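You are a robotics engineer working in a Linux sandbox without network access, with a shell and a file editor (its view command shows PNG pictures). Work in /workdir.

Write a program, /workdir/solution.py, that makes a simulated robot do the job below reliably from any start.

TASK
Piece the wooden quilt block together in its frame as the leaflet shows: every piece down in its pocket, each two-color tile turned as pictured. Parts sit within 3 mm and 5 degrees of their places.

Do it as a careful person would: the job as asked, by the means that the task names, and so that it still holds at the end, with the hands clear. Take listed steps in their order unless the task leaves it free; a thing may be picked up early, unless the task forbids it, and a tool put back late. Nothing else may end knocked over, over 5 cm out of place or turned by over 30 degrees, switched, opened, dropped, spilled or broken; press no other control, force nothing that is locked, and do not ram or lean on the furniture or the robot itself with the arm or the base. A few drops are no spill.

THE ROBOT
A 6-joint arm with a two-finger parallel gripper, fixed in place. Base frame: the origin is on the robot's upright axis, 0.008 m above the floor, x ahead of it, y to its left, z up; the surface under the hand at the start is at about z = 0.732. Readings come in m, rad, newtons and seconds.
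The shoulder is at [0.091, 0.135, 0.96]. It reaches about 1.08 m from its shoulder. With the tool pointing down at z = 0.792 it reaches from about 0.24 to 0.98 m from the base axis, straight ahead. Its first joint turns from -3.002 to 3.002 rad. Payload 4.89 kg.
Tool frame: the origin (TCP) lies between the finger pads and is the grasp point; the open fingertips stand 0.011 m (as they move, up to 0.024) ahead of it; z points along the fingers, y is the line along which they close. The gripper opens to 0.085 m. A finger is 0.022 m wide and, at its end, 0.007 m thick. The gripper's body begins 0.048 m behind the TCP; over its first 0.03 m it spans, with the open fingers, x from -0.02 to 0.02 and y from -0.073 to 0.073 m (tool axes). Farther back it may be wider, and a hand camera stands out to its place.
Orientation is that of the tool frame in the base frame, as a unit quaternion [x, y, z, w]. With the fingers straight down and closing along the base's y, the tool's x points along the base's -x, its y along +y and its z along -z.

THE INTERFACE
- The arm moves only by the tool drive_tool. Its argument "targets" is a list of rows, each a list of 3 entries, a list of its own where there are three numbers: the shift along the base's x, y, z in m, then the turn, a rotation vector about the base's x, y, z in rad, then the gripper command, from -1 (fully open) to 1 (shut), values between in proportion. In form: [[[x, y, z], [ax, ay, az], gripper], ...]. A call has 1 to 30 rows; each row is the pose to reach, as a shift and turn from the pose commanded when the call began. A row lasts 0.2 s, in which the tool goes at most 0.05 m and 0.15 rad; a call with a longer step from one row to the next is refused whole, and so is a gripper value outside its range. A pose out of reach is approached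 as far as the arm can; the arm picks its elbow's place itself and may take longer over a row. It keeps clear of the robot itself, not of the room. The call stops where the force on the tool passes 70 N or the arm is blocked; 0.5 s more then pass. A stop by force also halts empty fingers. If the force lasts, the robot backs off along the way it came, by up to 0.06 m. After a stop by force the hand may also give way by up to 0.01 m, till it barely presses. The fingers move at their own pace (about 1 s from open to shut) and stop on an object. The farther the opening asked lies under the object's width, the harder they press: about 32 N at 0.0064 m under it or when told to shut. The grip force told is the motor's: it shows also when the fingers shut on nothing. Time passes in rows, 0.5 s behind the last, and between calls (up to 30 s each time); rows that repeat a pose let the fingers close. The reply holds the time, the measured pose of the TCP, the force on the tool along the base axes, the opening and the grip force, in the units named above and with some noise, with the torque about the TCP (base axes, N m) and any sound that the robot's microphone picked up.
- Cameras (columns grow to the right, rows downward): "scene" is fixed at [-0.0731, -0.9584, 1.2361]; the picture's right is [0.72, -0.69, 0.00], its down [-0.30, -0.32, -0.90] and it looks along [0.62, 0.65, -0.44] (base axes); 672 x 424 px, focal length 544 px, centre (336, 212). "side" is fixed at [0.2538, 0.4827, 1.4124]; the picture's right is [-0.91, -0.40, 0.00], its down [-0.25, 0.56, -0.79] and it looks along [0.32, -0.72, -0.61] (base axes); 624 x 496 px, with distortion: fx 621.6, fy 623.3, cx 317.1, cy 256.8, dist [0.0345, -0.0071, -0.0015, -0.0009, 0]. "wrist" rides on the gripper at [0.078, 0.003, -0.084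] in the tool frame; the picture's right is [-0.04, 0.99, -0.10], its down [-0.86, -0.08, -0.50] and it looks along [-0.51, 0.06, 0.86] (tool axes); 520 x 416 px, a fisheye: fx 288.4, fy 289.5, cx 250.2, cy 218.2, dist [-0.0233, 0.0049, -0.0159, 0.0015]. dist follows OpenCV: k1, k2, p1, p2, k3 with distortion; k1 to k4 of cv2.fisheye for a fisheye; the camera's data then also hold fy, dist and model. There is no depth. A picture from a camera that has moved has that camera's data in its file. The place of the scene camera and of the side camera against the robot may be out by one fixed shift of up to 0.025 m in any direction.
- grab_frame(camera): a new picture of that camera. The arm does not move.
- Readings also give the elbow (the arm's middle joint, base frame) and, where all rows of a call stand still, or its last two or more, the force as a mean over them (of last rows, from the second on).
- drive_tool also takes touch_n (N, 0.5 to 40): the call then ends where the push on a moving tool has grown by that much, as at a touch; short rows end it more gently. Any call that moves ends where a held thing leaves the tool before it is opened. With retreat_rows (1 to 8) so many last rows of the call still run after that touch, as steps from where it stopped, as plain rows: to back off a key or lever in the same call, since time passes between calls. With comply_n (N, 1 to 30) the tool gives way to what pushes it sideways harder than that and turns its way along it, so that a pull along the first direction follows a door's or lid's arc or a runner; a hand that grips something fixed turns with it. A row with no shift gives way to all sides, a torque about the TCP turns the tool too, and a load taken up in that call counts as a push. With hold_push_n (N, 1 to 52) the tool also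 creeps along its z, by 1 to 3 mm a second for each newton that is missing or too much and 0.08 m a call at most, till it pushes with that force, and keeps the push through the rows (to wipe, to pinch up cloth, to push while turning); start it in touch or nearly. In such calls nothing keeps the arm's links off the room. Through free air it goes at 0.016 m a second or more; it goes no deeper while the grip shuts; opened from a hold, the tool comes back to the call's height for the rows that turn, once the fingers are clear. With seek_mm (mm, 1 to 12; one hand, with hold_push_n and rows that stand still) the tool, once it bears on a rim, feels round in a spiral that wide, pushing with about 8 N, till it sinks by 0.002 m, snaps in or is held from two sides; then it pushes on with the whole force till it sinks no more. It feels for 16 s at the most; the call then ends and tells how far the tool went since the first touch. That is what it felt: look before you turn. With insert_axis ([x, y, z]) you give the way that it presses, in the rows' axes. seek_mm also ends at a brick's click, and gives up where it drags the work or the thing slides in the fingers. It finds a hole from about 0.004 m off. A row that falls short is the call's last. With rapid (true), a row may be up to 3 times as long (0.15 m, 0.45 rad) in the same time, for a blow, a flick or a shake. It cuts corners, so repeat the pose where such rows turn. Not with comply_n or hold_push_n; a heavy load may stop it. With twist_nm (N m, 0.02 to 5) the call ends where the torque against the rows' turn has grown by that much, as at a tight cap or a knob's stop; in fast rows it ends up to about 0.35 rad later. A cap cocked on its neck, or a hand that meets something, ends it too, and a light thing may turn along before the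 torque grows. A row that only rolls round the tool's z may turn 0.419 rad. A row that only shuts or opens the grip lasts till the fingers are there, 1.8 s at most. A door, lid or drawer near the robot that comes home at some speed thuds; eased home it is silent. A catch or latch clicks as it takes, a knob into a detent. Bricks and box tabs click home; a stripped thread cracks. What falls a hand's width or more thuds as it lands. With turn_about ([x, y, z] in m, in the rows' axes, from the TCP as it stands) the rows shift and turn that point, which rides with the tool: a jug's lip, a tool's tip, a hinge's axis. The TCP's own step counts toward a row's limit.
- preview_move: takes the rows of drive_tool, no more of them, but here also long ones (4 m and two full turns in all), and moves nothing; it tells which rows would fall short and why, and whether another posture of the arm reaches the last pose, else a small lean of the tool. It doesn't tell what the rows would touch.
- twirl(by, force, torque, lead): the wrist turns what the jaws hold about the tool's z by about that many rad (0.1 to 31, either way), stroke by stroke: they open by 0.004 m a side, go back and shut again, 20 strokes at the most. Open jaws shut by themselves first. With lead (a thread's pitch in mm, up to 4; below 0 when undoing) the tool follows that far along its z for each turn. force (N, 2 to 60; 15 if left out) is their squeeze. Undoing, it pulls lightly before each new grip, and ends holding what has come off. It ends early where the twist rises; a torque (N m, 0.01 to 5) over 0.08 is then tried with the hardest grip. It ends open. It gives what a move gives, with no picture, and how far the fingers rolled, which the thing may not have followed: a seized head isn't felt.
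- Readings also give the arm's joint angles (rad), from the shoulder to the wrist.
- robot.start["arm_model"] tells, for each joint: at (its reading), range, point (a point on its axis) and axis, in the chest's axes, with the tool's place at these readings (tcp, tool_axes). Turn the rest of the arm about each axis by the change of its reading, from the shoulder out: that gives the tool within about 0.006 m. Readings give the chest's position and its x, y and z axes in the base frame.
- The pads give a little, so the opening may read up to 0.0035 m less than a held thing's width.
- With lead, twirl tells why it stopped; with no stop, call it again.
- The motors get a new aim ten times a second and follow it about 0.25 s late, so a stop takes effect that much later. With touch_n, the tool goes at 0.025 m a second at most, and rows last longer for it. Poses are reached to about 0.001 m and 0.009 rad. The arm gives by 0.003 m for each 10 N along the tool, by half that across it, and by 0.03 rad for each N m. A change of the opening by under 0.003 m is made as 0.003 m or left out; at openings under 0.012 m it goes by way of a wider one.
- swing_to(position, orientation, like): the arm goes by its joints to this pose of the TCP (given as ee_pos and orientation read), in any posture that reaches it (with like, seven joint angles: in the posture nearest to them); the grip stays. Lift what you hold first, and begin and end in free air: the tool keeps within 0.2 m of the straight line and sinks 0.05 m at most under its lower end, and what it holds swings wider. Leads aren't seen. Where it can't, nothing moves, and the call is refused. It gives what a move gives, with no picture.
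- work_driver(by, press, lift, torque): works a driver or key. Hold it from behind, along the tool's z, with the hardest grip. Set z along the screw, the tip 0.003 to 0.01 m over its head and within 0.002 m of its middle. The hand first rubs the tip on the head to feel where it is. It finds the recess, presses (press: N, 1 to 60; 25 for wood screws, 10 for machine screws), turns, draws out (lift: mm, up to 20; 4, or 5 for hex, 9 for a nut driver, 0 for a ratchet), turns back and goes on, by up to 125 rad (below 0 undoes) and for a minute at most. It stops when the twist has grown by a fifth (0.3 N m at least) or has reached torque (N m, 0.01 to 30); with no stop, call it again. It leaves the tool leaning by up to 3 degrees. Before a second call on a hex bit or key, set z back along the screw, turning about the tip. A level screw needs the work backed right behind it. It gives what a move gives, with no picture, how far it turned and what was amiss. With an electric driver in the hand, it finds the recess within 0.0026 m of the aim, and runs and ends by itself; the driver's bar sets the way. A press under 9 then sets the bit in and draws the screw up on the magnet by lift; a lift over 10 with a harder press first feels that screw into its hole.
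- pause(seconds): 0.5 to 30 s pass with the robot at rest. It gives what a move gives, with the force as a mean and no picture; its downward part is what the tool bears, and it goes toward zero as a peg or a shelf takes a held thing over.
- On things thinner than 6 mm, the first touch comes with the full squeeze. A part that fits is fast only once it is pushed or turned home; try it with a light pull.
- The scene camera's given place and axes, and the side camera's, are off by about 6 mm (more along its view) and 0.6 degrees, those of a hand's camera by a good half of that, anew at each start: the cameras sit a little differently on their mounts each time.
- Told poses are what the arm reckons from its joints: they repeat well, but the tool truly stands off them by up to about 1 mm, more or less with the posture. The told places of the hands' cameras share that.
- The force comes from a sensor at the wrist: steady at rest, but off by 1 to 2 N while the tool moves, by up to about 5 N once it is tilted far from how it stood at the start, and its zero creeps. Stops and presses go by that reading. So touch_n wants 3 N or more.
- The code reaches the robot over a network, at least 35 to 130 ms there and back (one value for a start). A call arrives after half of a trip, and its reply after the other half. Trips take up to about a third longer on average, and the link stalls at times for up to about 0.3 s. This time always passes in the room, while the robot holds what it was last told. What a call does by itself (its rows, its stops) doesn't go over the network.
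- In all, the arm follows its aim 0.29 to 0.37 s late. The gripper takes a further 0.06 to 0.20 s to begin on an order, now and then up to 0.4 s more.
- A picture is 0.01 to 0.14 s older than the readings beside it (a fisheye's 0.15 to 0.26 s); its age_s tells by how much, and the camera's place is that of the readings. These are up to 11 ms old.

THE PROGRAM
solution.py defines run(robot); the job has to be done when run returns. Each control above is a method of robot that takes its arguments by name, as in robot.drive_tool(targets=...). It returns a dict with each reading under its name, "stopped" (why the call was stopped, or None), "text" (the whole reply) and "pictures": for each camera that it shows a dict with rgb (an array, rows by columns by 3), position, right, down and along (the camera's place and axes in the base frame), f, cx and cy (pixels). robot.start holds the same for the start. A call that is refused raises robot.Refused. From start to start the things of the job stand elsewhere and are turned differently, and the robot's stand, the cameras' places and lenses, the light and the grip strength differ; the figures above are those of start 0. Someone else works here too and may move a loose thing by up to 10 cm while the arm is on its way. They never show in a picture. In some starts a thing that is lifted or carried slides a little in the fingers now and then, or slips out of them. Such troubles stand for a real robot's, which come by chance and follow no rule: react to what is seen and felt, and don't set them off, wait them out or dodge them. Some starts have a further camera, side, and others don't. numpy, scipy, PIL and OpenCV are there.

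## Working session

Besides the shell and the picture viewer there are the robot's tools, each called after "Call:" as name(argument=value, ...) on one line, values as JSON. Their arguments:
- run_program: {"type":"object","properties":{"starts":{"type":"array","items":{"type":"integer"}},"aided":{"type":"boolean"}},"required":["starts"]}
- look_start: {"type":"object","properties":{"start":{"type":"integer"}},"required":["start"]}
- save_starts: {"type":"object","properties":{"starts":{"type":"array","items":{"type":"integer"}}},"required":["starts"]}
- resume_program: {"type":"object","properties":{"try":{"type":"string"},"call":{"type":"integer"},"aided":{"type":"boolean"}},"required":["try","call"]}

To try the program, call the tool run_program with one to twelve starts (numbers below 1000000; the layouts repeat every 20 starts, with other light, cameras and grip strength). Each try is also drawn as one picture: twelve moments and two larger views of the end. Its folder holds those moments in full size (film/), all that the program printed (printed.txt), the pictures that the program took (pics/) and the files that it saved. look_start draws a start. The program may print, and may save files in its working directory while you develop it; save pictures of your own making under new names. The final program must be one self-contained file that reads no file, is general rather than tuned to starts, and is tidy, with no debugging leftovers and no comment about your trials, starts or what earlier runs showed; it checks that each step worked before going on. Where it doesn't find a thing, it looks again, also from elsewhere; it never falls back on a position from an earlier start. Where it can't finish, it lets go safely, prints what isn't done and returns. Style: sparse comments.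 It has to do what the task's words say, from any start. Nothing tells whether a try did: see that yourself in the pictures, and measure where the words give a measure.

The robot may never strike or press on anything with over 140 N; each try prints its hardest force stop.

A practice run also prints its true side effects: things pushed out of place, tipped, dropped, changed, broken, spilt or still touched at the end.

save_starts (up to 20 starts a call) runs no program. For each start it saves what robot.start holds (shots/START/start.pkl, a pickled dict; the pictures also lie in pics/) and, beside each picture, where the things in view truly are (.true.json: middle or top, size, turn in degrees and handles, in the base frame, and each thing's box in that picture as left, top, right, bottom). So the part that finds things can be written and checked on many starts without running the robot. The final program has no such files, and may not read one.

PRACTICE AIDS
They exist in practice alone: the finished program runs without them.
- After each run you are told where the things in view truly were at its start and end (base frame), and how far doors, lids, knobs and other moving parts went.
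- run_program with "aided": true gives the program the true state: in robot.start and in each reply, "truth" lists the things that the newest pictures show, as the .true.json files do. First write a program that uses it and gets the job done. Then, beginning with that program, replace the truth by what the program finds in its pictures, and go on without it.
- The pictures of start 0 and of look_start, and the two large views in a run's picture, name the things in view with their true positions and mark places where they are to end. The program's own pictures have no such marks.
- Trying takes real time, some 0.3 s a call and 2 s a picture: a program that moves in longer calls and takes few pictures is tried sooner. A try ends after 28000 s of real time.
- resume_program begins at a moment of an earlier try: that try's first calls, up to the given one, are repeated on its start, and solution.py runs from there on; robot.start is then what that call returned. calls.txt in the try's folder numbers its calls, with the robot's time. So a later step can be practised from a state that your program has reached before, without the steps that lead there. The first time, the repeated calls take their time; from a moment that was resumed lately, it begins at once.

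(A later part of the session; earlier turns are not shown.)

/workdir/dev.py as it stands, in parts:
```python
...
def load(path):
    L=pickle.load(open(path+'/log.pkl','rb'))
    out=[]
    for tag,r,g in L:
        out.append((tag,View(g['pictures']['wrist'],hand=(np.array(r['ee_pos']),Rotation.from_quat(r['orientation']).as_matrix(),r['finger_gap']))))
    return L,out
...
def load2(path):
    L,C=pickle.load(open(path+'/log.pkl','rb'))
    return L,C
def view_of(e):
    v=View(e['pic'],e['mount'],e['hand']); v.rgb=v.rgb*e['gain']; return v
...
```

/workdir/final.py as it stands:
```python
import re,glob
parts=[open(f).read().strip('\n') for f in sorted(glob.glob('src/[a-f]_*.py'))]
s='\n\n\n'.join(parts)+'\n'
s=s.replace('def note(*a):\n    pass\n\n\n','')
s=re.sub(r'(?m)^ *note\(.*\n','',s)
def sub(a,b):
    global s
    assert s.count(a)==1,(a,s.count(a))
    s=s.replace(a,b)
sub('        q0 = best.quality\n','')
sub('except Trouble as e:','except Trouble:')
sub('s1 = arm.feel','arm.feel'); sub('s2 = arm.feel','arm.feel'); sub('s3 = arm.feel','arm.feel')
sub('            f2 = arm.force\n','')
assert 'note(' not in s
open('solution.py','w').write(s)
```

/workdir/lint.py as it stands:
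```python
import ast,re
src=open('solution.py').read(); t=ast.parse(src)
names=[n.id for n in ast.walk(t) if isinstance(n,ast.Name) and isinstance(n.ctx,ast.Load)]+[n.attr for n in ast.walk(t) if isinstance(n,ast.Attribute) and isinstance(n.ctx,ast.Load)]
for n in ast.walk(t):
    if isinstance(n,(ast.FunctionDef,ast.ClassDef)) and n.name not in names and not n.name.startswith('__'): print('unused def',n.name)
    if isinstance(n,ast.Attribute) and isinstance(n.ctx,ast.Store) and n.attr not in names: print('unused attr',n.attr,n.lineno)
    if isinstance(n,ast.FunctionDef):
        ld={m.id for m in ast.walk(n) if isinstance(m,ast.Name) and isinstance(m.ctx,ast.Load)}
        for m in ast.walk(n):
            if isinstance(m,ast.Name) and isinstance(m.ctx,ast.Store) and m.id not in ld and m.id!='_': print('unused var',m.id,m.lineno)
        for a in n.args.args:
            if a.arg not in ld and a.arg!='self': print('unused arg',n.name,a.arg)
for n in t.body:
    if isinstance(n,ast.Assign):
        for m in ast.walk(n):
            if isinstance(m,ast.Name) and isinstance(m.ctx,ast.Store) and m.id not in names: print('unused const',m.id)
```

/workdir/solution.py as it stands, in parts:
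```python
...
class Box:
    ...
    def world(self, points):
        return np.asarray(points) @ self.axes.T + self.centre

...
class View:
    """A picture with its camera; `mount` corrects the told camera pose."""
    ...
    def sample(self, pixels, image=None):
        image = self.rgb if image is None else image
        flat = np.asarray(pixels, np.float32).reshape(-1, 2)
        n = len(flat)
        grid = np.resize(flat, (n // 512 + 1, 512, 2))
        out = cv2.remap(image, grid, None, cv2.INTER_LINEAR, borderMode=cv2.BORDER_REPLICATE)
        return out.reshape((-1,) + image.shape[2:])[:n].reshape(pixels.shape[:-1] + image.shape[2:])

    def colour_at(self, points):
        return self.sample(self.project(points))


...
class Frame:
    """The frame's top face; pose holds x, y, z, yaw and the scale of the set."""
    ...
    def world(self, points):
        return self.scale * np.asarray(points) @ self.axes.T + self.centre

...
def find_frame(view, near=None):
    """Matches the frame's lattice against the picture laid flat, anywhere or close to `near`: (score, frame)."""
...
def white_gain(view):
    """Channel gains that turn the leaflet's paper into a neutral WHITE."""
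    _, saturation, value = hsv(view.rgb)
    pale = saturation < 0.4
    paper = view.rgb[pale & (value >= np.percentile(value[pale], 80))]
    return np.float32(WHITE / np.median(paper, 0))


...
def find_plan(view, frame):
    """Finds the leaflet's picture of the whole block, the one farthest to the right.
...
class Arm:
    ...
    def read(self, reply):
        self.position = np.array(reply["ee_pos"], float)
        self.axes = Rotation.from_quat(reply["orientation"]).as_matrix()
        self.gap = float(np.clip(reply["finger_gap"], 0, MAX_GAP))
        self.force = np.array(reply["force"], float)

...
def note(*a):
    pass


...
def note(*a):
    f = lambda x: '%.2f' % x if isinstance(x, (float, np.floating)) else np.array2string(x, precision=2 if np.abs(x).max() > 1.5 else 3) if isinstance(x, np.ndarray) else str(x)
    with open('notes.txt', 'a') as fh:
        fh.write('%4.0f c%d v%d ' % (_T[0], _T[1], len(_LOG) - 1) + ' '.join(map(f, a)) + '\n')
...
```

View /workdir/ends_013.png

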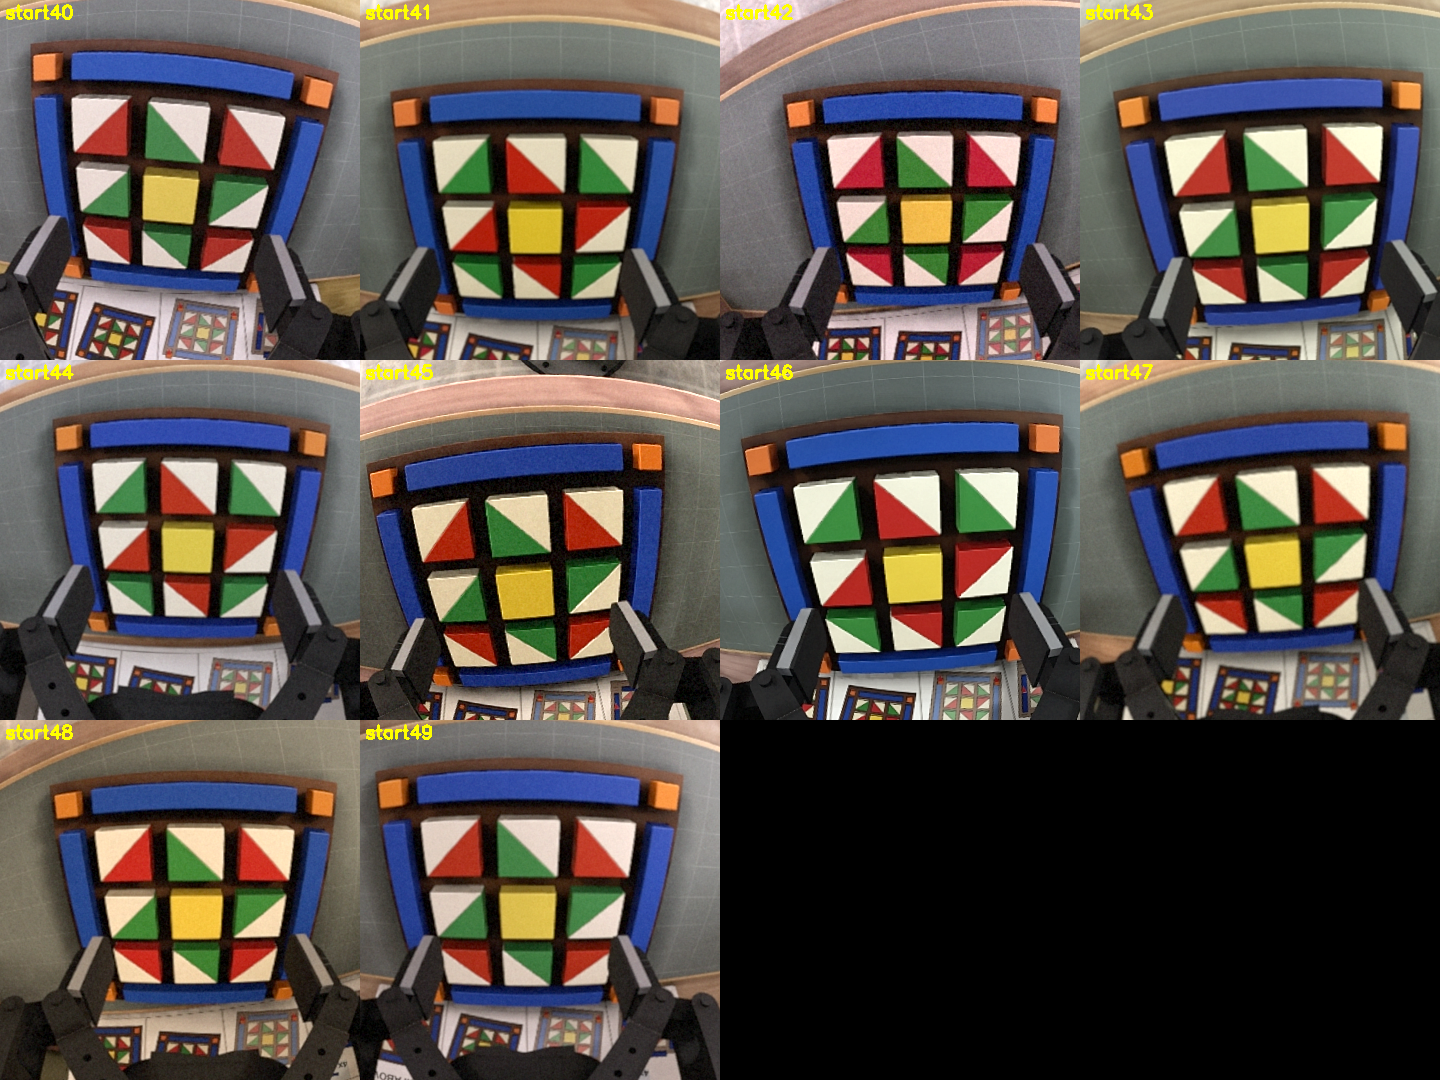

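```bash
cd /workdir && cat > cmp.py <<'EOF'
from dev import *
import solution as S, cv2, numpy as np
rows=[]
for run in sys.argv[1:]:
    L,C=load2('runs/'+run)
    v=view_of(L[7]); fr=S.Frame(L[8]['frame']); v.rgb=v.rgb*L[9]['gain']/L[7]['gain']
    px=S.find_plan(v,fr)
    g=np.linspace(0.17,-0.17,340); X,Y=np.meshgrid(g,g,indexing='ij')
    a=v.sample(px(np.stack([X,Y],-1).reshape(-1,2)).reshape(340,340,2))
    e=view_of(L[-3]); f=S.Frame(L[-1]['frame'])
    b=e.colour_at(f.world(np.stack([X,Y,0*X+0.0117],-1)))
    raw=cv2.resize(v.rgb[::-1,::-1],(425,340))
    rows.append(np.hstack([raw,a,b]))
cv2.imwrite('cmp_out.png',np.uint8(np.clip(np.vstack(rows)*1.35,0,255))[...,::-1])
EOF
python cmp.py 013_start43 013_start46
```

```text
(no output)
```

View /workdir/cmp_out.png

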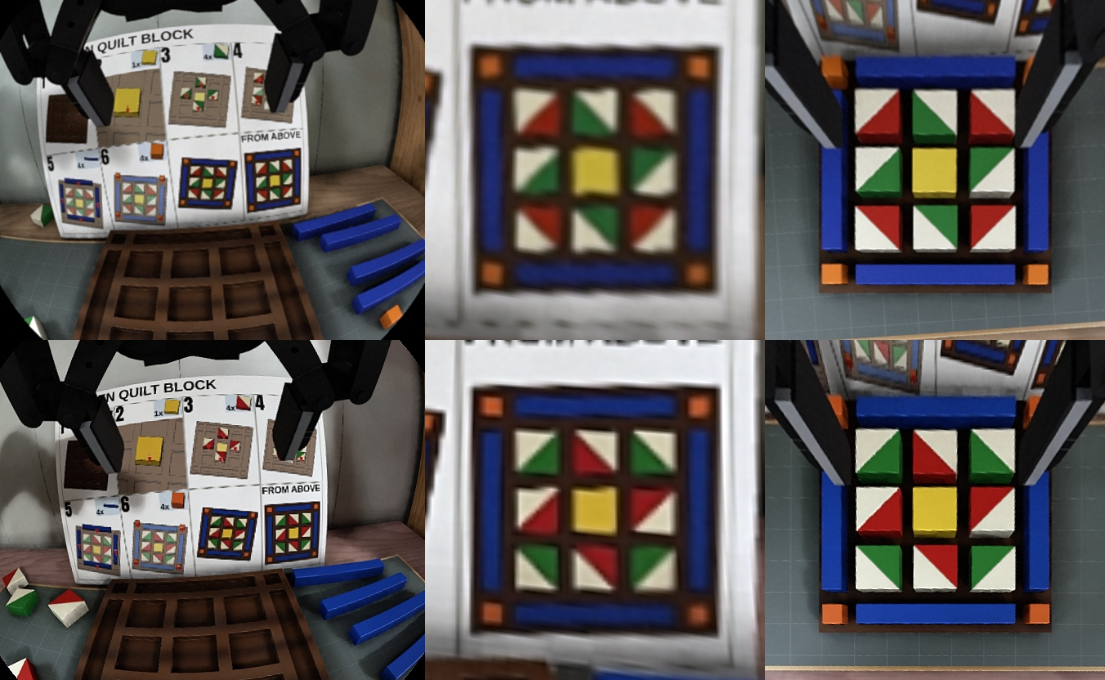

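```bash
cd /workdir && python - <<'EOF'
s=open('final.py').read()
s=s.replace("assert 'note(' not in s","sub('        self.force = np.array(reply[\"force\"], float)\\n','')\nsub('        self.hand = hand\\n','')\nassert 'note(' not in s")
open('final.py','w').write(s)
EOF
python final.py && python -m py_compile solution.py && python lint.py; python - <<'EOF'
import ast
t=ast.parse(open('/workdir/solution.py').read())
ld={n.attr for n in ast.walk(t) if isinstance(n,ast.Attribute) and isinstance(n.ctx,ast.Load)}
st={n.attr for n in ast.walk(t) if isinstance(n,ast.Attribute) and isinstance(n.ctx,ast.Store)}
print('stored never loaded',st-ld, 'force' in ld, 'hand' in ld)
EOF
grep -n "truth\|open(\|pickle\|note\|import " solution.py; grep -n "arm.feel(pose_at" -A1 solution.py; grep -n "def survey" -A16 solution.py
```

```text
unused def run
stored never loaded set() False False
2:import itertools
4:import cv2
5:import numpy as np
6:from scipy import ndimage
7:from scipy.spatial.transform import Rotation
1458:            if arm.feel(pose_at(hover), pose_at(0.005, away, 1), pose_at(0.005, away, 1), force=6):
1459-                raise Trouble("something is in the way above the pocket")
--
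1462:            arm.feel(pose_at(0.002, away, 1), pose_at(dip - sunk, away, 1), force=4, stride=0.0015)
1463-            dip = arm.aim[0][2] - pose_at(0, away, 1)[0][2] + 0.0004
1464:            arm.feel(pose_at(dip, away, 1), pose_at(dip, against, 1), pose_at(dip, against, 1),
1465-                     pose_at(dip, against, last), pose_at(dip, against), force=10, stride=0.0015)
1466:            arm.feel(pose_at(dip - 0.001), pose_at(-depth - sunk - 0.0025), force=5, stride=0.0015)
1467-            short = arm.position[2] - pose_at(-depth)[0][2]
1121:    def survey(self, kinds, thorough=True):
1122-        """Looks over the bench, from more and more places, until all pieces of these kinds are found."""
1123-        spots = [(-0.05, -0.24, 0.18), (-0.05, 0.0, 0.2), (-0.05, 0.22, 0.18), (-0.07, 0.36, 0.18), (0.04, 0.32, 0.17),
1124-                 (-0.13, 0.2, 0.17), (-0.13, -0.1, 0.17), (-0.09, -0.34, 0.18), (0.03, -0.33, 0.17), (0.02, -0.17, 0.14),
1125-                 (0.0, 0.0, 0.13), (0.02, 0.17, 0.14)]
1126-        for count, offset in enumerate(spots):
1127-            try:
1128-                self.observe(self.look_from(offset, -self.frame.yaw), thorough or count > 3)
1129-            except Trouble:
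1130-                continue
1131-            if all(self.unaccounted(kind) <= 0 for kind in kinds):
1132-                break
1133-
1134-    def track_frame(self, view, others=()):
1135-        frame, share = fit_frame(view, self.frame, (0.001, 0.001, 1e-5, 0.006, 1e-6), (5, 3, 2), self.filled,
1136-                                 [*others, *self.loose])
1137-        if share < 0.6:
```

Call:
run_program(starts=[50,51,52,53,54,55,56,57,58,59])

```text
start 50: the program ran to its end; ended at 800 s after 413 calls; force stops 0; side effects: none; picture: runs/014_start50/film.png
truly, at the start (base frame, m): quilt frame middle [0.604, -0.053, 0.765], turned -90.0 degrees; yellow middle tile middle [0.449, 0.268, 0.765], turned 179.0 degrees; green and cream tile middle [0.709, 0.351, 0.762], turned -73.0 degrees; red and cream tile middle [0.563, 0.353, 0.762], turned 163.0 degrees; blue border strip middle [0.531, -0.307, 0.765], turned 101.0 degrees; orange corner block middle [0.543, -0.2, 0.765], turned 105.0 degrees; green and cream tile middle [0.509, 0.224, 0.765], turned 46.0 degrees; red and cream tile middle [0.615, 0.286, 0.765], turned 162.0 degrees; blue border strip middle [0.589, -0.321, 0.765], turned 98.0 degrees; orange corner block middle [0.446, -0.286, 0.765], turned -148.0 degrees; green and cream tile middle [0.788, 0.248, 0.757], turned 74.0 degrees; red and cream tile middle [0.685, 0.289, 0.765], turned 178.0 degrees; blue border strip middle [0.642, -0.285, 0.765], turned -88.0 degrees; orange corner block middle [0.448, -0.173, 0.765], turned 162.0 degrees; green and cream tile middle [0.504, 0.126, 0.765], turned 164.0 degrees; red and cream tile middle [0.427, 0.107, 0.765], turned -43.0 degrees
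truly, at the end (base frame, m): quilt frame middle [0.603, -0.053, 0.765], turned -89.0 degrees; yellow middle tile middle [0.603, -0.053, 0.778], turned -179.0 degrees; green and cream tile middle [0.664, -0.053, 0.778], turned -89.0 degrees; red and cream tile middle [0.541, 0.008, 0.778], turned 90.0 degrees; blue border strip middle [0.713, -0.052, 0.778], turned 91.0 degrees; orange corner block middle [0.492, 0.056, 0.778], turned -179.0 degrees; green and cream tile middle [0.602, 0.008, 0.778], turned 1.0 degrees; red and cream tile middle [0.542, -0.114, 0.778], turned -180.0 degrees; blue border strip middle [0.604, -0.162, 0.778], turned -179.0 degrees; orange corner block middle [0.712, 0.058, 0.778], turned -179.0 degrees; green and cream tile middle [0.543, -0.053, 0.778], turned 91.0 degrees; red and cream tile middle [0.665, -0.114, 0.778], turned -89.0 degrees; blue border strip middle [0.493, -0.054, 0.778], turned -89.0 degrees; orange corner block middle [0.715, -0.161, 0.778], turned -180.0 degrees; green and cream tile middle [0.603, -0.113, 0.778], turned -179.0 degrees; red and cream tile middle [0.664, 0.01, 0.778], turned 1.0 degrees
Trying again: the piece slipped out of the fingers
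The quilt block is complete.

start 51: the program ran to its end; ended at 772 s after 389 calls; force stops 0; side effects: none; picture: runs/014_start51/film.png
truly, at the start (base frame, m): quilt frame middle [0.56, -0.152, 0.762], turned -79.0 degrees; yellow middle tile middle [0.529, 0.014, 0.762], turned 157.0 degrees; green and cream tile middle [0.494, 0.207, 0.762], turned -117.0 degrees; red and cream tile middle [0.401, 0.194, 0.762], turned -174.0 degrees; blue border strip middle [0.495, -0.418, 0.762], turned 96.0 degrees; orange corner block middle [0.43, -0.349, 0.762], turned -71.0 degrees; green and cream tile middle [0.632, 0.079, 0.762], turned -77.0 degrees; red and cream tile middle [0.498, 0.08, 0.762], turned -115.0 degrees; blue border strip middle [0.554, -0.419, 0.762], turned 84.0 degrees; orange corner block middle [0.454, -0.38, 0.762], turned 10.0 degrees; green and cream tile middle [0.72, 0.174, 0.76], turned -38.0 degrees; red and cream tile middle [0.594, 0.158, 0.762], turned 148.0 degrees; blue border strip middle [0.617, -0.412, 0.762], turned 74.0 degrees; orange corner block middle [0.621, -0.316, 0.762], turned -143.0 degrees; green and cream tile middle [0.419, 0.082, 0.762], turned -92.0 degrees; red and cream tile middle [0.398, -0.057, 0.762], turned -118.0 degrees
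truly, at the end (base frame, m): quilt frame middle [0.56, -0.151, 0.762], turned -78.0 degrees; yellow middle tile middle [0.56, -0.152, 0.774], turned -168.0 degrees; green and cream tile middle [0.613, -0.14, 0.774], turned -78.0 degrees; red and cream tile middle [0.494, -0.108, 0.774], turned 102.0 degrees; blue border strip middle [0.579, -0.248, 0.774], turned -168.0 degrees; orange corner block middle [0.677, -0.228, 0.774], turned 12.0 degrees; green and cream tile middle [0.506, -0.162, 0.774], turned 102.0 degrees; red and cream tile middle [0.603, -0.086, 0.774], turned 11.0 degrees; blue border strip middle [0.539, -0.054, 0.774], turned 12.0 degrees; orange corner block middle [0.482, -0.268, 0.774], turned 12.0 degrees; green and cream tile middle [0.548, -0.098, 0.774], turned 12.0 degrees; red and cream tile middle [0.516, -0.216, 0.774], turned -168.0 degrees; blue border strip middle [0.657, -0.132, 0.774], turned -78.0 degrees; orange corner block middle [0.637, -0.034, 0.774], turned -168.0 degrees; green and cream tile middle [0.57, -0.205, 0.774], turned -168.0 degrees; red and cream tile middle [0.625, -0.195, 0.774], turned -78.0 degrees
The quilt block is complete.

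start 52: the program ran to its end; ended at 766 s after 402 calls; force stops 0; side effects: none; picture: runs/014_start52/film.png
truly, at the start (base frame, m): quilt frame middle [0.653, -0.282, 0.753], turned -93.0 degrees; yellow middle tile middle [0.688, 0.125, 0.745], turned -172.0 degrees; green and cream tile middle [0.509, 0.081, 0.753], turned 80.0 degrees; red and cream tile middle [0.6, 0.13, 0.745], turned 22.0 degrees; blue border strip middle [0.559, -0.536, 0.753], turned 75.0 degrees; orange corner block middle [0.514, -0.515, 0.753], turned -128.0 degrees; green and cream tile middle [0.628, 0.023, 0.753], turned 74.0 degrees; red and cream tile middle [0.731, 0.016, 0.753], turned 60.0 degrees; blue border strip middle [0.627, -0.512, 0.753], turned -77.0 degrees; orange corner block middle [0.73, -0.438, 0.753], turned -174.0 degrees; green and cream tile middle [0.796, 0.113, 0.749], turned -131.0 degrees; red and cream tile middle [0.528, -0.013, 0.753], turned -122.0 degrees; blue border strip middle [0.684, -0.528, 0.753], turned 91.0 degrees; orange corner block middle [0.505, -0.448, 0.753], turned 56.0 degrees; green and cream tile middle [0.602, -0.102, 0.753], turned 150.0 degrees; red and cream tile middle [0.494, -0.133, 0.753], turned -52.0 degrees
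truly, at the end (base frame, m): quilt frame middle [0.653, -0.282, 0.753], turned -93.0 degrees; yellow middle tile middle [0.652, -0.281, 0.765], turned 87.0 degrees; green and cream tile middle [0.656, -0.224, 0.765], turned -3.0 degrees; red and cream tile middle [0.597, -0.22, 0.765], turned 87.0 degrees; blue border strip middle [0.548, -0.276, 0.765], turned 87.0 degrees; orange corner block middle [0.542, -0.381, 0.765], turned -93.0 degrees; green and cream tile middle [0.595, -0.278, 0.765], turned 87.0 degrees; red and cream tile middle [0.715, -0.227, 0.765], turned -3.0 degrees; blue border strip middle [0.646, -0.387, 0.765], turned -3.0 degrees; orange corner block middle [0.752, -0.393, 0.765], turned -93.0 degrees; green and cream tile middle [0.711, -0.286, 0.765], turned -93.0 degrees; red and cream tile middle [0.591, -0.337, 0.765], turned 177.0 degrees; blue border strip middle [0.757, -0.289, 0.765], turned 87.0 degrees; orange corner block middle [0.554, -0.171, 0.765], turned 87.0 degrees; green and cream tile middle [0.649, -0.34, 0.765], turned 177.0 degrees; red and cream tile middle [0.707, -0.344, 0.765], turned -93.0 degrees
Trying again: the strip looks different from close by
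The quilt block is complete.

start 53: the program ran to its end; ended at 885 s after 477 calls; force stops 0; side effects: none; picture: runs/014_start53/film.png
truly, at the start (base frame, m): quilt frame middle [0.658, -0.221, 0.759], turned -96.0 degrees; yellow middle tile middle [0.655, 0.035, 0.759], turned -100.0 degrees; green and cream tile middle [0.535, 0.094, 0.759], turned -173.0 degrees; red and cream tile middle [0.561, 0.031, 0.759], turned -165.0 degrees; blue border strip middle [0.635, -0.476, 0.759], turned 99.0 degrees; orange corner block middle [0.544, -0.392, 0.759], turned 68.0 degrees; green and cream tile middle [0.721, 0.035, 0.759], turned 136.0 degrees; red and cream tile middle [0.742, 0.158, 0.759], turned 96.0 degrees; blue border strip middle [0.684, -0.483, 0.759], turned 94.0 degrees; orange corner block middle [0.547, -0.451, 0.759], turned -147.0 degrees; green and cream tile middle [0.774, 0.09, 0.759], turned -143.0 degrees; red and cream tile middle [0.503, -0.033, 0.759], turned 151.0 degrees; blue border strip middle [0.727, -0.48, 0.759], turned 92.0 degrees; orange corner block middle [0.538, -0.52, 0.759], turned -119.0 degrees; green and cream tile middle [0.657, -0.038, 0.759], turned 13.0 degrees; red and cream tile middle [0.649, 0.167, 0.759], turned -53.0 degrees
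truly, at the end (base frame, m): quilt frame middle [0.657, -0.221, 0.759], turned -96.0 degrees; yellow middle tile middle [0.656, -0.22, 0.771], turned -96.0 degrees; green and cream tile middle [0.651, -0.277, 0.771], turned 174.0 degrees; red and cream tile middle [0.707, -0.284, 0.771], turned -96.0 degrees; blue border strip middle [0.645, -0.322, 0.771], turned 174.0 degrees; orange corner block middle [0.566, -0.109, 0.771], turned 84.0 degrees; green and cream tile middle [0.601, -0.215, 0.771], turned 84.0 degrees; red and cream tile middle [0.607, -0.159, 0.771], turned 84.0 degrees; blue border strip middle [0.757, -0.232, 0.771], turned -96.0 degrees; orange corner block middle [0.769, -0.132, 0.771], turned 174.0 degrees; green and cream tile middle [0.712, -0.227, 0.771], turned -96.0 degrees; red and cream tile middle [0.594, -0.271, 0.771], turned 174.0 degrees; blue border strip middle [0.668, -0.121, 0.771], turned 174.0 degrees; orange corner block middle [0.544, -0.31, 0.771], turned -96.0 degrees; green and cream tile middle [0.663, -0.165, 0.771], turned -6.0 degrees; red and cream tile middle [0.719, -0.171, 0.771], turned -6.0 degrees
Trying again: the piece slipped out of the fingers
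Trying again: the green tile looks different from close by
Trying again: the piece slipped out of the fingers
Trying again: the piece slipped out of the fingers
Trying again: the piece slipped out of the fingers
The quilt block is complete.

start 54: the program ran to its end; ended at 778 s after 397 calls; force stops 0; side effects: none; picture: runs/014_start54/film.png
truly, at the start (base frame, m): quilt frame middle [0.669, -0.061, 0.753], turned -84.0 degrees; yellow middle tile middle [0.66, 0.1, 0.753], turned 178.0 degrees; green and cream tile middle [0.652, 0.288, 0.753], turned 172.0 degrees; red and cream tile middle [0.538, 0.303, 0.753], turned 178.0 degrees; blue border strip middle [0.634, -0.358, 0.753], turned -73.0 degrees; orange corner block middle [0.568, -0.286, 0.753], turned -53.0 degrees; green and cream tile middle [0.461, 0.271, 0.753], turned -87.0 degrees; red and cream tile middle [0.601, 0.194, 0.753], turned -15.0 degrees; blue border strip middle [0.679, -0.384, 0.753], turned 108.0 degrees; orange corner block middle [0.535, -0.329, 0.753], turned 17.0 degrees; green and cream tile middle [0.754, 0.221, 0.753], turned 147.0 degrees; red and cream tile middle [0.74, 0.321, 0.753], turned -73.0 degrees; blue border strip middle [0.738, -0.342, 0.753], turned 88.0 degrees; orange corner block middle [0.597, -0.225, 0.753], turned -109.0 degrees; green and cream tile middle [0.495, -0.051, 0.753], turned -138.0 degrees; red and cream tile middle [0.498, 0.184, 0.753], turned -172.0 degrees
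truly, at the end (base frame, m): quilt frame middle [0.668, -0.061, 0.753], turned -84.0 degrees; yellow middle tile middle [0.667, -0.061, 0.765], turned -174.0 degrees; green and cream tile middle [0.673, -0.117, 0.765], turned -174.0 degrees; red and cream tile middle [0.606, -0.011, 0.765], turned 96.0 degrees; blue border strip middle [0.768, -0.051, 0.765], turned -84.0 degrees; orange corner block middle [0.758, 0.049, 0.765], turned -84.0 degrees; green and cream tile middle [0.723, -0.055, 0.765], turned -84.0 degrees; red and cream tile middle [0.718, 0.0, 0.765], turned 6.0 degrees; blue border strip middle [0.657, 0.039, 0.765], turned -174.0 degrees; orange corner block middle [0.779, -0.151, 0.765], turned 6.0 degrees; green and cream tile middle [0.612, -0.066, 0.765], turned 96.0 degrees; red and cream tile middle [0.729, -0.112, 0.765], turned -84.0 degrees; blue border strip middle [0.677, -0.161, 0.765], turned 6.0 degrees; orange corner block middle [0.577, -0.171, 0.765], turned -84.0 degrees; green and cream tile middle [0.662, -0.006, 0.765], turned 6.0 degrees; red and cream tile middle [0.618, -0.123, 0.765], turned -174.0 degrees
Trying again: the frame is not where it was
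The quilt block is complete.

start 55: the program ran to its end; ended at 783 s after 390 calls; force stops 0; side effects: none; picture: runs/014_start55/film.png
truly, at the start (base frame, m): quilt frame middle [0.674, -0.18, 0.757], turned -91.0 degrees; yellow middle tile middle [0.502, -0.062, 0.757], turned -60.0 degrees; red and cream tile middle [0.586, 0.071, 0.757], turned 113.0 degrees; green and cream tile middle [0.466, 0.178, 0.757], turned -121.0 degrees; blue border strip middle [0.617, -0.452, 0.757], turned 106.0 degrees; orange corner block middle [0.597, -0.336, 0.757], turned 101.0 degrees; red and cream tile middle [0.666, -0.013, 0.757], turned 47.0 degrees; green and cream tile middle [0.629, 0.141, 0.757], turned -124.0 degrees; blue border strip middle [0.675, -0.445, 0.757], turned 99.0 degrees; orange corner block middle [0.56, -0.44, 0.757], turned 44.0 degrees; red and cream tile middle [0.741, 0.199, 0.756], turned -78.0 degrees; green and cream tile middle [0.815, 0.112, 0.75], turned 163.0 degrees; blue border strip middle [0.712, -0.443, 0.757], turned 97.0 degrees; orange corner block middle [0.574, -0.499, 0.757], turned 111.0 degrees; red and cream tile middle [0.478, 0.096, 0.757], turned 135.0 degrees; green and cream tile middle [0.651, 0.219, 0.75], turned 60.0 degrees
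truly, at the end (base frame, m): quilt frame middle [0.672, -0.18, 0.757], turned -91.0 degrees; yellow middle tile middle [0.672, -0.179, 0.768], turned -91.0 degrees; red and cream tile middle [0.619, -0.179, 0.768], turned 89.0 degrees; green and cream tile middle [0.617, -0.232, 0.768], turned 179.0 degrees; blue border strip middle [0.671, -0.276, 0.768], turned 179.0 degrees; orange corner block middle [0.576, -0.082, 0.768], turned 90.0 degrees; red and cream tile middle [0.672, -0.126, 0.768], turned -1.0 degrees; green and cream tile middle [0.726, -0.127, 0.768], turned -1.0 degrees; blue border strip middle [0.673, -0.083, 0.768], turned 179.0 degrees; orange corner block middle [0.574, -0.275, 0.768], turned -1.0 degrees; red and cream tile middle [0.725, -0.18, 0.768], turned -90.0 degrees; green and cream tile middle [0.726, -0.233, 0.768], turned -91.0 degrees; blue border strip middle [0.769, -0.181, 0.768], turned -91.0 degrees; orange corner block middle [0.767, -0.277, 0.768], turned 90.0 degrees; red and cream tile middle [0.671, -0.233, 0.768], turned 179.0 degrees; green and cream tile middle [0.618, -0.125, 0.768], turned 89.0 degrees
The quilt block is complete.

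start 56: the program ran to its end; ended at 807 s after 420 calls; force stops 0; side effects: none; picture: runs/014_start56/film.png
truly, at the start (base frame, m): quilt frame middle [0.5, -0.254, 0.763], turned -95.0 degrees; yellow middle tile middle [0.566, 0.05, 0.763], turned 52.0 degrees; red and cream tile middle [0.629, 0.016, 0.763], turned -40.0 degrees; green and cream tile middle [0.507, 0.016, 0.763], turned 20.0 degrees; blue border strip middle [0.342, -0.466, 0.763], turned -49.0 degrees; orange corner block middle [0.331, -0.316, 0.763], turned -56.0 degrees; red and cream tile middle [0.486, -0.052, 0.763], turned 84.0 degrees; green and cream tile middle [0.363, -0.081, 0.763], turned 110.0 degrees; blue border strip middle [0.452, -0.514, 0.763], turned -116.0 degrees; orange corner block middle [0.385, -0.404, 0.763], turned -9.0 degrees; red and cream tile middle [0.357, 0.12, 0.763], turned -176.0 degrees; green and cream tile middle [0.383, 0.036, 0.763], turned 149.0 degrees; blue border strip middle [0.507, -0.538, 0.763], turned 77.0 degrees; orange corner block middle [0.334, -0.352, 0.763], turned 103.0 degrees; red and cream tile middle [0.349, -0.162, 0.763], turned -90.0 degrees; green and cream tile middle [0.508, 0.154, 0.761], turned -19.0 degrees
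truly, at the end (base frame, m): quilt frame middle [0.5, -0.254, 0.763], turned -95.0 degrees; yellow middle tile middle [0.5, -0.255, 0.775], turned 85.0 degrees; red and cream tile middle [0.44, -0.248, 0.775], turned 85.0 degrees; green and cream tile middle [0.565, -0.199, 0.775], turned -5.0 degrees; blue border strip middle [0.49, -0.362, 0.775], turned -5.0 degrees; orange corner block middle [0.599, -0.371, 0.775], turned -5.0 degrees; red and cream tile middle [0.504, -0.194, 0.775], turned -5.0 degrees; green and cream tile middle [0.445, -0.188, 0.775], turned 85.0 degrees; blue border strip middle [0.391, -0.245, 0.775], turned -95.0 degrees; orange corner block middle [0.618, -0.155, 0.775], turned -95.0 degrees; red and cream tile middle [0.494, -0.314, 0.775], turned 175.0 degrees; green and cream tile middle [0.434, -0.309, 0.775], turned 175.0 degrees; blue border strip middle [0.509, -0.145, 0.775], turned -5.0 degrees; orange corner block middle [0.381, -0.353, 0.775], turned 85.0 degrees; red and cream tile middle [0.56, -0.26, 0.775], turned -95.0 degrees; green and cream tile middle [0.555, -0.32, 0.775], turned -94.0 degrees
Trying again: the piece slipped out of the fingers
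Trying again: the piece slipped out of the fingers
The quilt block is complete.

start 57: the program ran to its end; ended at 785 s after 394 calls; force stops 0; side effects: none; picture: runs/014_start57/film.png
truly, at the start (base frame, m): quilt frame middle [0.657, -0.165, 0.762], turned -85.0 degrees; yellow middle tile middle [0.509, -0.008, 0.762], turned -139.0 degrees; green and cream tile middle [0.608, 0.071, 0.762], turned 33.0 degrees; red and cream tile middle [0.736, 0.102, 0.762], turned -39.0 degrees; blue border strip middle [0.617, -0.43, 0.762], turned 95.0 degrees; orange corner block middle [0.607, -0.322, 0.762], turned 177.0 degrees; green and cream tile middle [0.456, 0.148, 0.762], turned 128.0 degrees; red and cream tile middle [0.461, 0.07, 0.762], turned -29.0 degrees; blue border strip middle [0.655, -0.418, 0.762], turned 97.0 degrees; orange corner block middle [0.546, -0.403, 0.762], turned 7.0 degrees; green and cream tile middle [0.613, 0.0, 0.762], turned -34.0 degrees; red and cream tile middle [0.533, 0.235, 0.758], turned 41.0 degrees; blue border strip middle [0.7, -0.396, 0.762], turned 103.0 degrees; orange corner block middle [0.509, -0.441, 0.762], turned -174.0 degrees; green and cream tile middle [0.672, 0.267, 0.754], turned 89.0 degrees; red and cream tile middle [0.54, 0.11, 0.762], turned 98.0 degrees
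truly, at the end (base frame, m): quilt frame middle [0.656, -0.166, 0.762], turned -85.0 degrees; yellow middle tile middle [0.656, -0.165, 0.773], turned -175.0 degrees; green and cream tile middle [0.713, -0.16, 0.773], turned -85.0 degrees; red and cream tile middle [0.709, -0.104, 0.773], turned 5.0 degrees; blue border strip middle [0.759, -0.157, 0.773], turned 95.0 degrees; orange corner block middle [0.768, -0.259, 0.773], turned 95.0 degrees; green and cream tile middle [0.662, -0.222, 0.773], turned -175.0 degrees; red and cream tile middle [0.718, -0.218, 0.773], turned -85.0 degrees; blue border strip middle [0.554, -0.175, 0.773], turned 95.0 degrees; orange corner block middle [0.75, -0.054, 0.773], turned 5.0 degrees; green and cream tile middle [0.651, -0.109, 0.773], turned 5.0 degrees; red and cream tile middle [0.604, -0.228, 0.773], turned -174.0 degrees; blue border strip middle [0.665, -0.268, 0.773], turned -175.0 degrees; orange corner block middle [0.562, -0.278, 0.773], turned -175.0 degrees; green and cream tile middle [0.599, -0.171, 0.773], turned 95.0 degrees; red and cream tile middle [0.594, -0.114, 0.773], turned 95.0 degrees
The quilt block is complete.

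start 58: the program ran to its end; ended at 785 s after 386 calls; force stops 0; side effects: none; picture: runs/014_start58/film.png
truly, at the start (base frame, m): quilt frame middle [0.628, -0.087, 0.749], turned -83.0 degrees; yellow middle tile middle [0.597, 0.268, 0.749], turned 146.0 degrees; green and cream tile middle [0.651, 0.175, 0.749], turned -13.0 degrees; red and cream tile middle [0.543, 0.221, 0.749], turned -111.0 degrees; blue border strip middle [0.558, -0.349, 0.749], turned 83.0 degrees; orange corner block middle [0.473, -0.214, 0.749], turned 25.0 degrees; green and cream tile middle [0.451, 0.222, 0.749], turned 93.0 degrees; red and cream tile middle [0.568, 0.086, 0.749], turned 30.0 degrees; blue border strip middle [0.6, -0.353, 0.749], turned 88.0 degrees; orange corner block middle [0.472, -0.305, 0.749], turned -48.0 degrees; green and cream tile middle [0.766, 0.176, 0.746], turned -111.0 degrees; red and cream tile middle [0.47, 0.146, 0.749], turned -80.0 degrees; blue border strip middle [0.662, -0.346, 0.749], turned 83.0 degrees; orange corner block middle [0.522, -0.291, 0.749], turned 173.0 degrees; green and cream tile middle [0.684, 0.243, 0.749], turned 110.0 degrees; red and cream tile middle [0.497, 0.334, 0.741], turned 153.0 degrees
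truly, at the end (base frame, m): quilt frame middle [0.627, -0.087, 0.749], turned -82.0 degrees; yellow middle tile middle [0.628, -0.088, 0.761], turned -172.0 degrees; green and cream tile middle [0.619, -0.031, 0.761], turned 8.0 degrees; red and cream tile middle [0.579, -0.15, 0.761], turned -172.0 degrees; blue border strip middle [0.641, -0.188, 0.761], turned 8.0 degrees; orange corner block middle [0.742, -0.174, 0.761], turned 8.0 degrees; green and cream tile middle [0.635, -0.143, 0.761], turned -172.0 degrees; red and cream tile middle [0.676, -0.024, 0.761], turned 8.0 degrees; blue border strip middle [0.527, -0.101, 0.761], turned -82.0 degrees; orange corner block middle [0.715, 0.027, 0.761], turned -82.0 degrees; green and cream tile middle [0.683, -0.08, 0.761], turned -82.0 degrees; red and cream tile middle [0.691, -0.136, 0.761], turned -82.0 degrees; blue border strip middle [0.613, 0.013, 0.761], turned 8.0 degrees; orange corner block middle [0.512, 0.0, 0.761], turned -172.0 degrees; green and cream tile middle [0.571, -0.095, 0.761], turned 98.0 degrees; red and cream tile middle [0.563, -0.038, 0.761], turned 98.0 degrees
The quilt block is complete.

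start 59: the program ran to its end; ended at 785 s after 406 calls; force stops 0; side effects: none; picture: runs/014_start59/film.png
truly, at the start (base frame, m): quilt frame middle [0.548, -0.191, 0.748], turned -84.0 degrees; yellow middle tile middle [0.501, 0.151, 0.748], turned 94.0 degrees; green and cream tile middle [0.351, 0.089, 0.748], turned -118.0 degrees; red and cream tile middle [0.44, 0.027, 0.748], turned 1.0 degrees; blue border strip middle [0.491, -0.455, 0.748], turned 94.0 degrees; orange corner block middle [0.438, -0.389, 0.748], turned 3.0 degrees; green and cream tile middle [0.356, 0.206, 0.745], turned 0.0 degrees; red and cream tile middle [0.534, 0.0, 0.748], turned 5.0 degrees; blue border strip middle [0.534, -0.45, 0.748], turned 87.0 degrees; orange corner block middle [0.589, -0.364, 0.748], turned 88.0 degrees; green and cream tile middle [0.722, 0.113, 0.74], turned 19.0 degrees; red and cream tile middle [0.426, 0.154, 0.748], turned -67.0 degrees; blue border strip middle [0.604, -0.468, 0.748], turned 93.0 degrees; orange corner block middle [0.406, -0.34, 0.748], turned 105.0 degrees; green and cream tile middle [0.516, 0.218, 0.745], turned -120.0 degrees; red and cream tile middle [0.641, 0.161, 0.748], turned 131.0 degrees
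truly, at the end (base frame, m): quilt frame middle [0.548, -0.191, 0.748], turned -83.0 degrees; yellow middle tile middle [0.548, -0.19, 0.76], turned 97.0 degrees; green and cream tile middle [0.554, -0.247, 0.76], turned -173.0 degrees; red and cream tile middle [0.598, -0.128, 0.76], turned 7.0 degrees; blue border strip middle [0.536, -0.089, 0.76], turned -173.0 degrees; orange corner block middle [0.458, -0.304, 0.76], turned 7.0 degrees; green and cream tile middle [0.604, -0.185, 0.76], turned -83.0 degrees; red and cream tile middle [0.497, -0.254, 0.76], turned -174.0 degrees; blue border strip middle [0.559, -0.292, 0.76], turned 7.0 degrees; orange corner block middle [0.434, -0.101, 0.76], turned 97.0 degrees; green and cream tile middle [0.491, -0.198, 0.76], turned 97.0 degrees; red and cream tile middle [0.611, -0.241, 0.76], turned -84.0 degrees; blue border strip middle [0.446, -0.203, 0.76], turned 96.0 degrees; orange corner block middle [0.662, -0.281, 0.76], turned 96.0 degrees; green and cream tile middle [0.541, -0.135, 0.76], turned 6.0 degrees; red and cream tile middle [0.484, -0.14, 0.76], turned 97.0 degrees
Trying again: the piece slipped out of the fingers
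The quilt block is complete.
```

```bash
cd /workdir && cmp solution.py runs/014_start50/solution.py && cp solution.py solution_final_014.py; cat > meas.py <<'EOF'
import numpy as np
T={50:"603,-53,765,-89;603,-53,778,-179;664,-53,778,-89;541,8,778,90;713,-52,778,91;492,56,778,-179;602,8,778,1;542,-114,778,-180;604,-162,778,-179;712,58,778,-179;543,-53,778,91;665,-114,778,-89;493,-54,778,-89;715,-161,778,-180;603,-113,778,-179;664,10,778,1",
51:"560,-151,762,-78;560,-152,774,-168;613,-140,774,-78;494,-108,774,102;579,-248,774,-168;677,-228,774,12;506,-162,774,102;603,-86,774,11;539,-54,774,12;482,-268,774,12;548,-98,774,12;516,-216,774,-168;657,-132,774,-78;637,-34,774,-168;570,-205,774,-168;625,-195,774,-78",
52:"653,-282,753,-93;652,-281,765,87;656,-224,765,-3;597,-220,765,87;548,-276,765,87;542,-381,765,-93;595,-278,765,87;715,-227,765,-3;646,-387,765,-3;752,-393,765,-93;711,-286,765,-93;591,-337,765,177;757,-289,765,87;554,-171,765,87;649,-340,765,177;707,-344,765,-93",
53:"657,-221,759,-96;656,-220,771,-96;651,-277,771,174;707,-284,771,-96;645,-322,771,174;566,-109,771,84;601,-215,771,84;607,-159,771,84;757,-232,771,-96;769,-132,771,174;712,-227,771,-96;594,-271,771,174;668,-121,771,174;544,-310,771,-96;663,-165,771,-6;719,-171,771,-6",
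54:"668,-61,753,-84;667,-61,765,-174;673,-117,765,-174;606,-11,765,96;768,-51,765,-84;758,49,765,-84;723,-55,765,-84;718,0,765,6;657,39,765,-174;779,-151,765,6;612,-66,765,96;729,-112,765,-84;677,-161,765,6;577,-171,765,-84;662,-6,765,6;618,-123,765,-174",
55:"672,-180,757,-91;672,-179,768,-91;619,-179,768,89;617,-232,768,179;671,-276,768,179;576,-82,768,90;672,-126,768,-1;726,-127,768,-1;673,-83,768,179;574,-275,768,-1;725,-180,768,-90;726,-233,768,-91;769,-181,768,-91;767,-277,768,90;671,-233,768,179;618,-125,768,89",
56:"500,-254,763,-95;500,-255,775,85;440,-248,775,85;565,-199,775,-5;490,-362,775,-5;599,-371,775,-5;504,-194,775,-5;445,-188,775,85;391,-245,775,-95;618,-155,775,-95;494,-314,775,175;434,-309,775,175;509,-145,775,-5;381,-353,775,85;560,-260,775,-95;555,-320,775,-94",
57:"656,-166,762,-85;656,-165,773,-175;713,-160,773,-85;709,-104,773,5;759,-157,773,95;768,-259,773,95;662,-222,773,-175;718,-218,773,-85;554,-175,773,95;750,-54,773,5;651,-109,773,5;604,-228,773,-174;665,-268,773,-175;562,-278,773,-175;599,-171,773,95;594,-114,773,95",
58:"627,-87,749,-82;628,-88,761,-172;619,-31,761,8;579,-150,761,-172;641,-188,761,8;742,-174,761,8;635,-143,761,-172;676,-24,761,8;527,-101,761,-82;715,27,761,-82;683,-80,761,-82;691,-136,761,-82;613,13,761,8;512,0,761,-172;571,-95,761,98;563,-38,761,98",
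59:"548,-191,748,-83;548,-190,760,97;554,-247,760,-173;598,-128,760,7;536,-89,760,-173;458,-304,760,7;604,-185,760,-83;497,-254,760,-174;559,-292,760,7;434,-101,760,97;491,-198,760,97;611,-241,760,-84;446,-203,760,96;662,-281,760,96;541,-135,760,6;484,-140,760,97"}
G=np.array([-104,-58,0,58,104.])
for s,t in T.items():
    a=np.array([[float(x) for x in r.split(',')] for r in t.split(';')]); f=a[0]; p=a[1:]; y=np.radians(f[3])
    l=(p[:,:2]-f[:2])@np.array([[np.cos(y),-np.sin(y)],[np.sin(y),np.cos(y)]])
    n=G[np.abs(l[...,None]-G).argmin(-1)]; k=(l*n).sum()/(n*n).sum()
    print(s,'scale %.3f'%k,'max off %.1f mm'%np.linalg.norm(l-k*n,axis=1).max(),'height over frame',set(p[:,2]-f[2]),'expected %.1f'%(11.7*k),'max turn',np.abs((p[:,3]-f[3]+45)%90-45).max(),'pockets',len({tuple(x) for x in n}))
EOF
python meas.py
cat > cmp2.py <<'EOF'
import sys,glob,json,cv2,numpy as np
import solution as S
def V(f):
    d=json.load(open(f[:-3]+'json')); d['rgb']=cv2.imread(f)[...,::-1]; return S.View(d)
cells=[]
for d in sorted(glob.glob(f'runs/{sys.argv[1]}_start*')):
    P=sorted(glob.glob(d+'/pics/*wrist.png'),key=lambda f:int(f.split('/')[-1].split('_')[0]))
    vs=[V(f) for f in P[:12]]
    fr=max((S.find_frame(v) for v in vs[:3]),key=lambda x:x[0])[1]
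    v=next(v for v in vs if v.axes[0,2]>0.85); gain=S.white_gain(v); v.rgb=v.rgb*gain
    px=S.find_plan(v,fr); n=230
    g=np.linspace(0.15,-0.15,n); X,Y=np.meshgrid(g,g,indexing='ij')
    a=v.sample(px(np.stack([X,Y],-1).reshape(-1,2)).reshape(n,n,2))
    pts=fr.world(np.stack([1.1*X,1.1*Y,0*X+0.0117],-1))
    row=np.uint8(np.clip(np.hstack([a]+[V(P[i]).colour_at(pts)*gain for i in (-3,-2)])*1.3,0,255))[...,::-1].copy()
    cv2.putText(row,d[-2:],(2,14),0,0.55,(0,0,255),2); cells.append(row)
cv2.imwrite('cmp_%s.png'%sys.argv[1],np.vstack([np.hstack(cells[i:i+2]) for i in range(0,len(cells),2)]))
EOF
python cmp2.py 014
```

```text
50 scale 1.056 max off 1.6 mm height over frame {np.float64(13.0)} expected 12.4 max turn 1.0 pockets 15
51 scale 0.952 max off 1.8 mm height over frame {np.float64(12.0)} expected 11.1 max turn 1.0 pockets 15
52 scale 1.010 max off 1.7 mm height over frame {np.float64(12.0)} expected 11.8 max turn 0.0 pockets 15
53 scale 0.974 max off 2.0 mm height over frame {np.float64(12.0)} expected 11.4 max turn 0.0 pockets 15
54 scale 0.968 max off 1.6 mm height over frame {np.float64(12.0)} expected 11.3 max turn 0.0 pockets 15
55 scale 0.927 max off 2.1 mm height over frame {np.float64(11.0)} expected 10.8 max turn 1.0 pockets 15
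56 scale 1.046 max off 1.4 mm height over frame {np.float64(12.0)} expected 12.2 max turn 1.0 pockets 15
57 scale 0.990 max off 1.6 mm height over frame {np.float64(11.0)} expected 11.6 max turn 1.0 pockets 15
58 scale 0.977 max off 1.7 mm height over frame {np.float64(12.0)} expected 11.4 max turn 0.0 pockets 15
59 scale 0.985 max off 1.6 mm height over frame {np.float64(12.0)} expected 11.5 max turn 1.0 pockets 15
```

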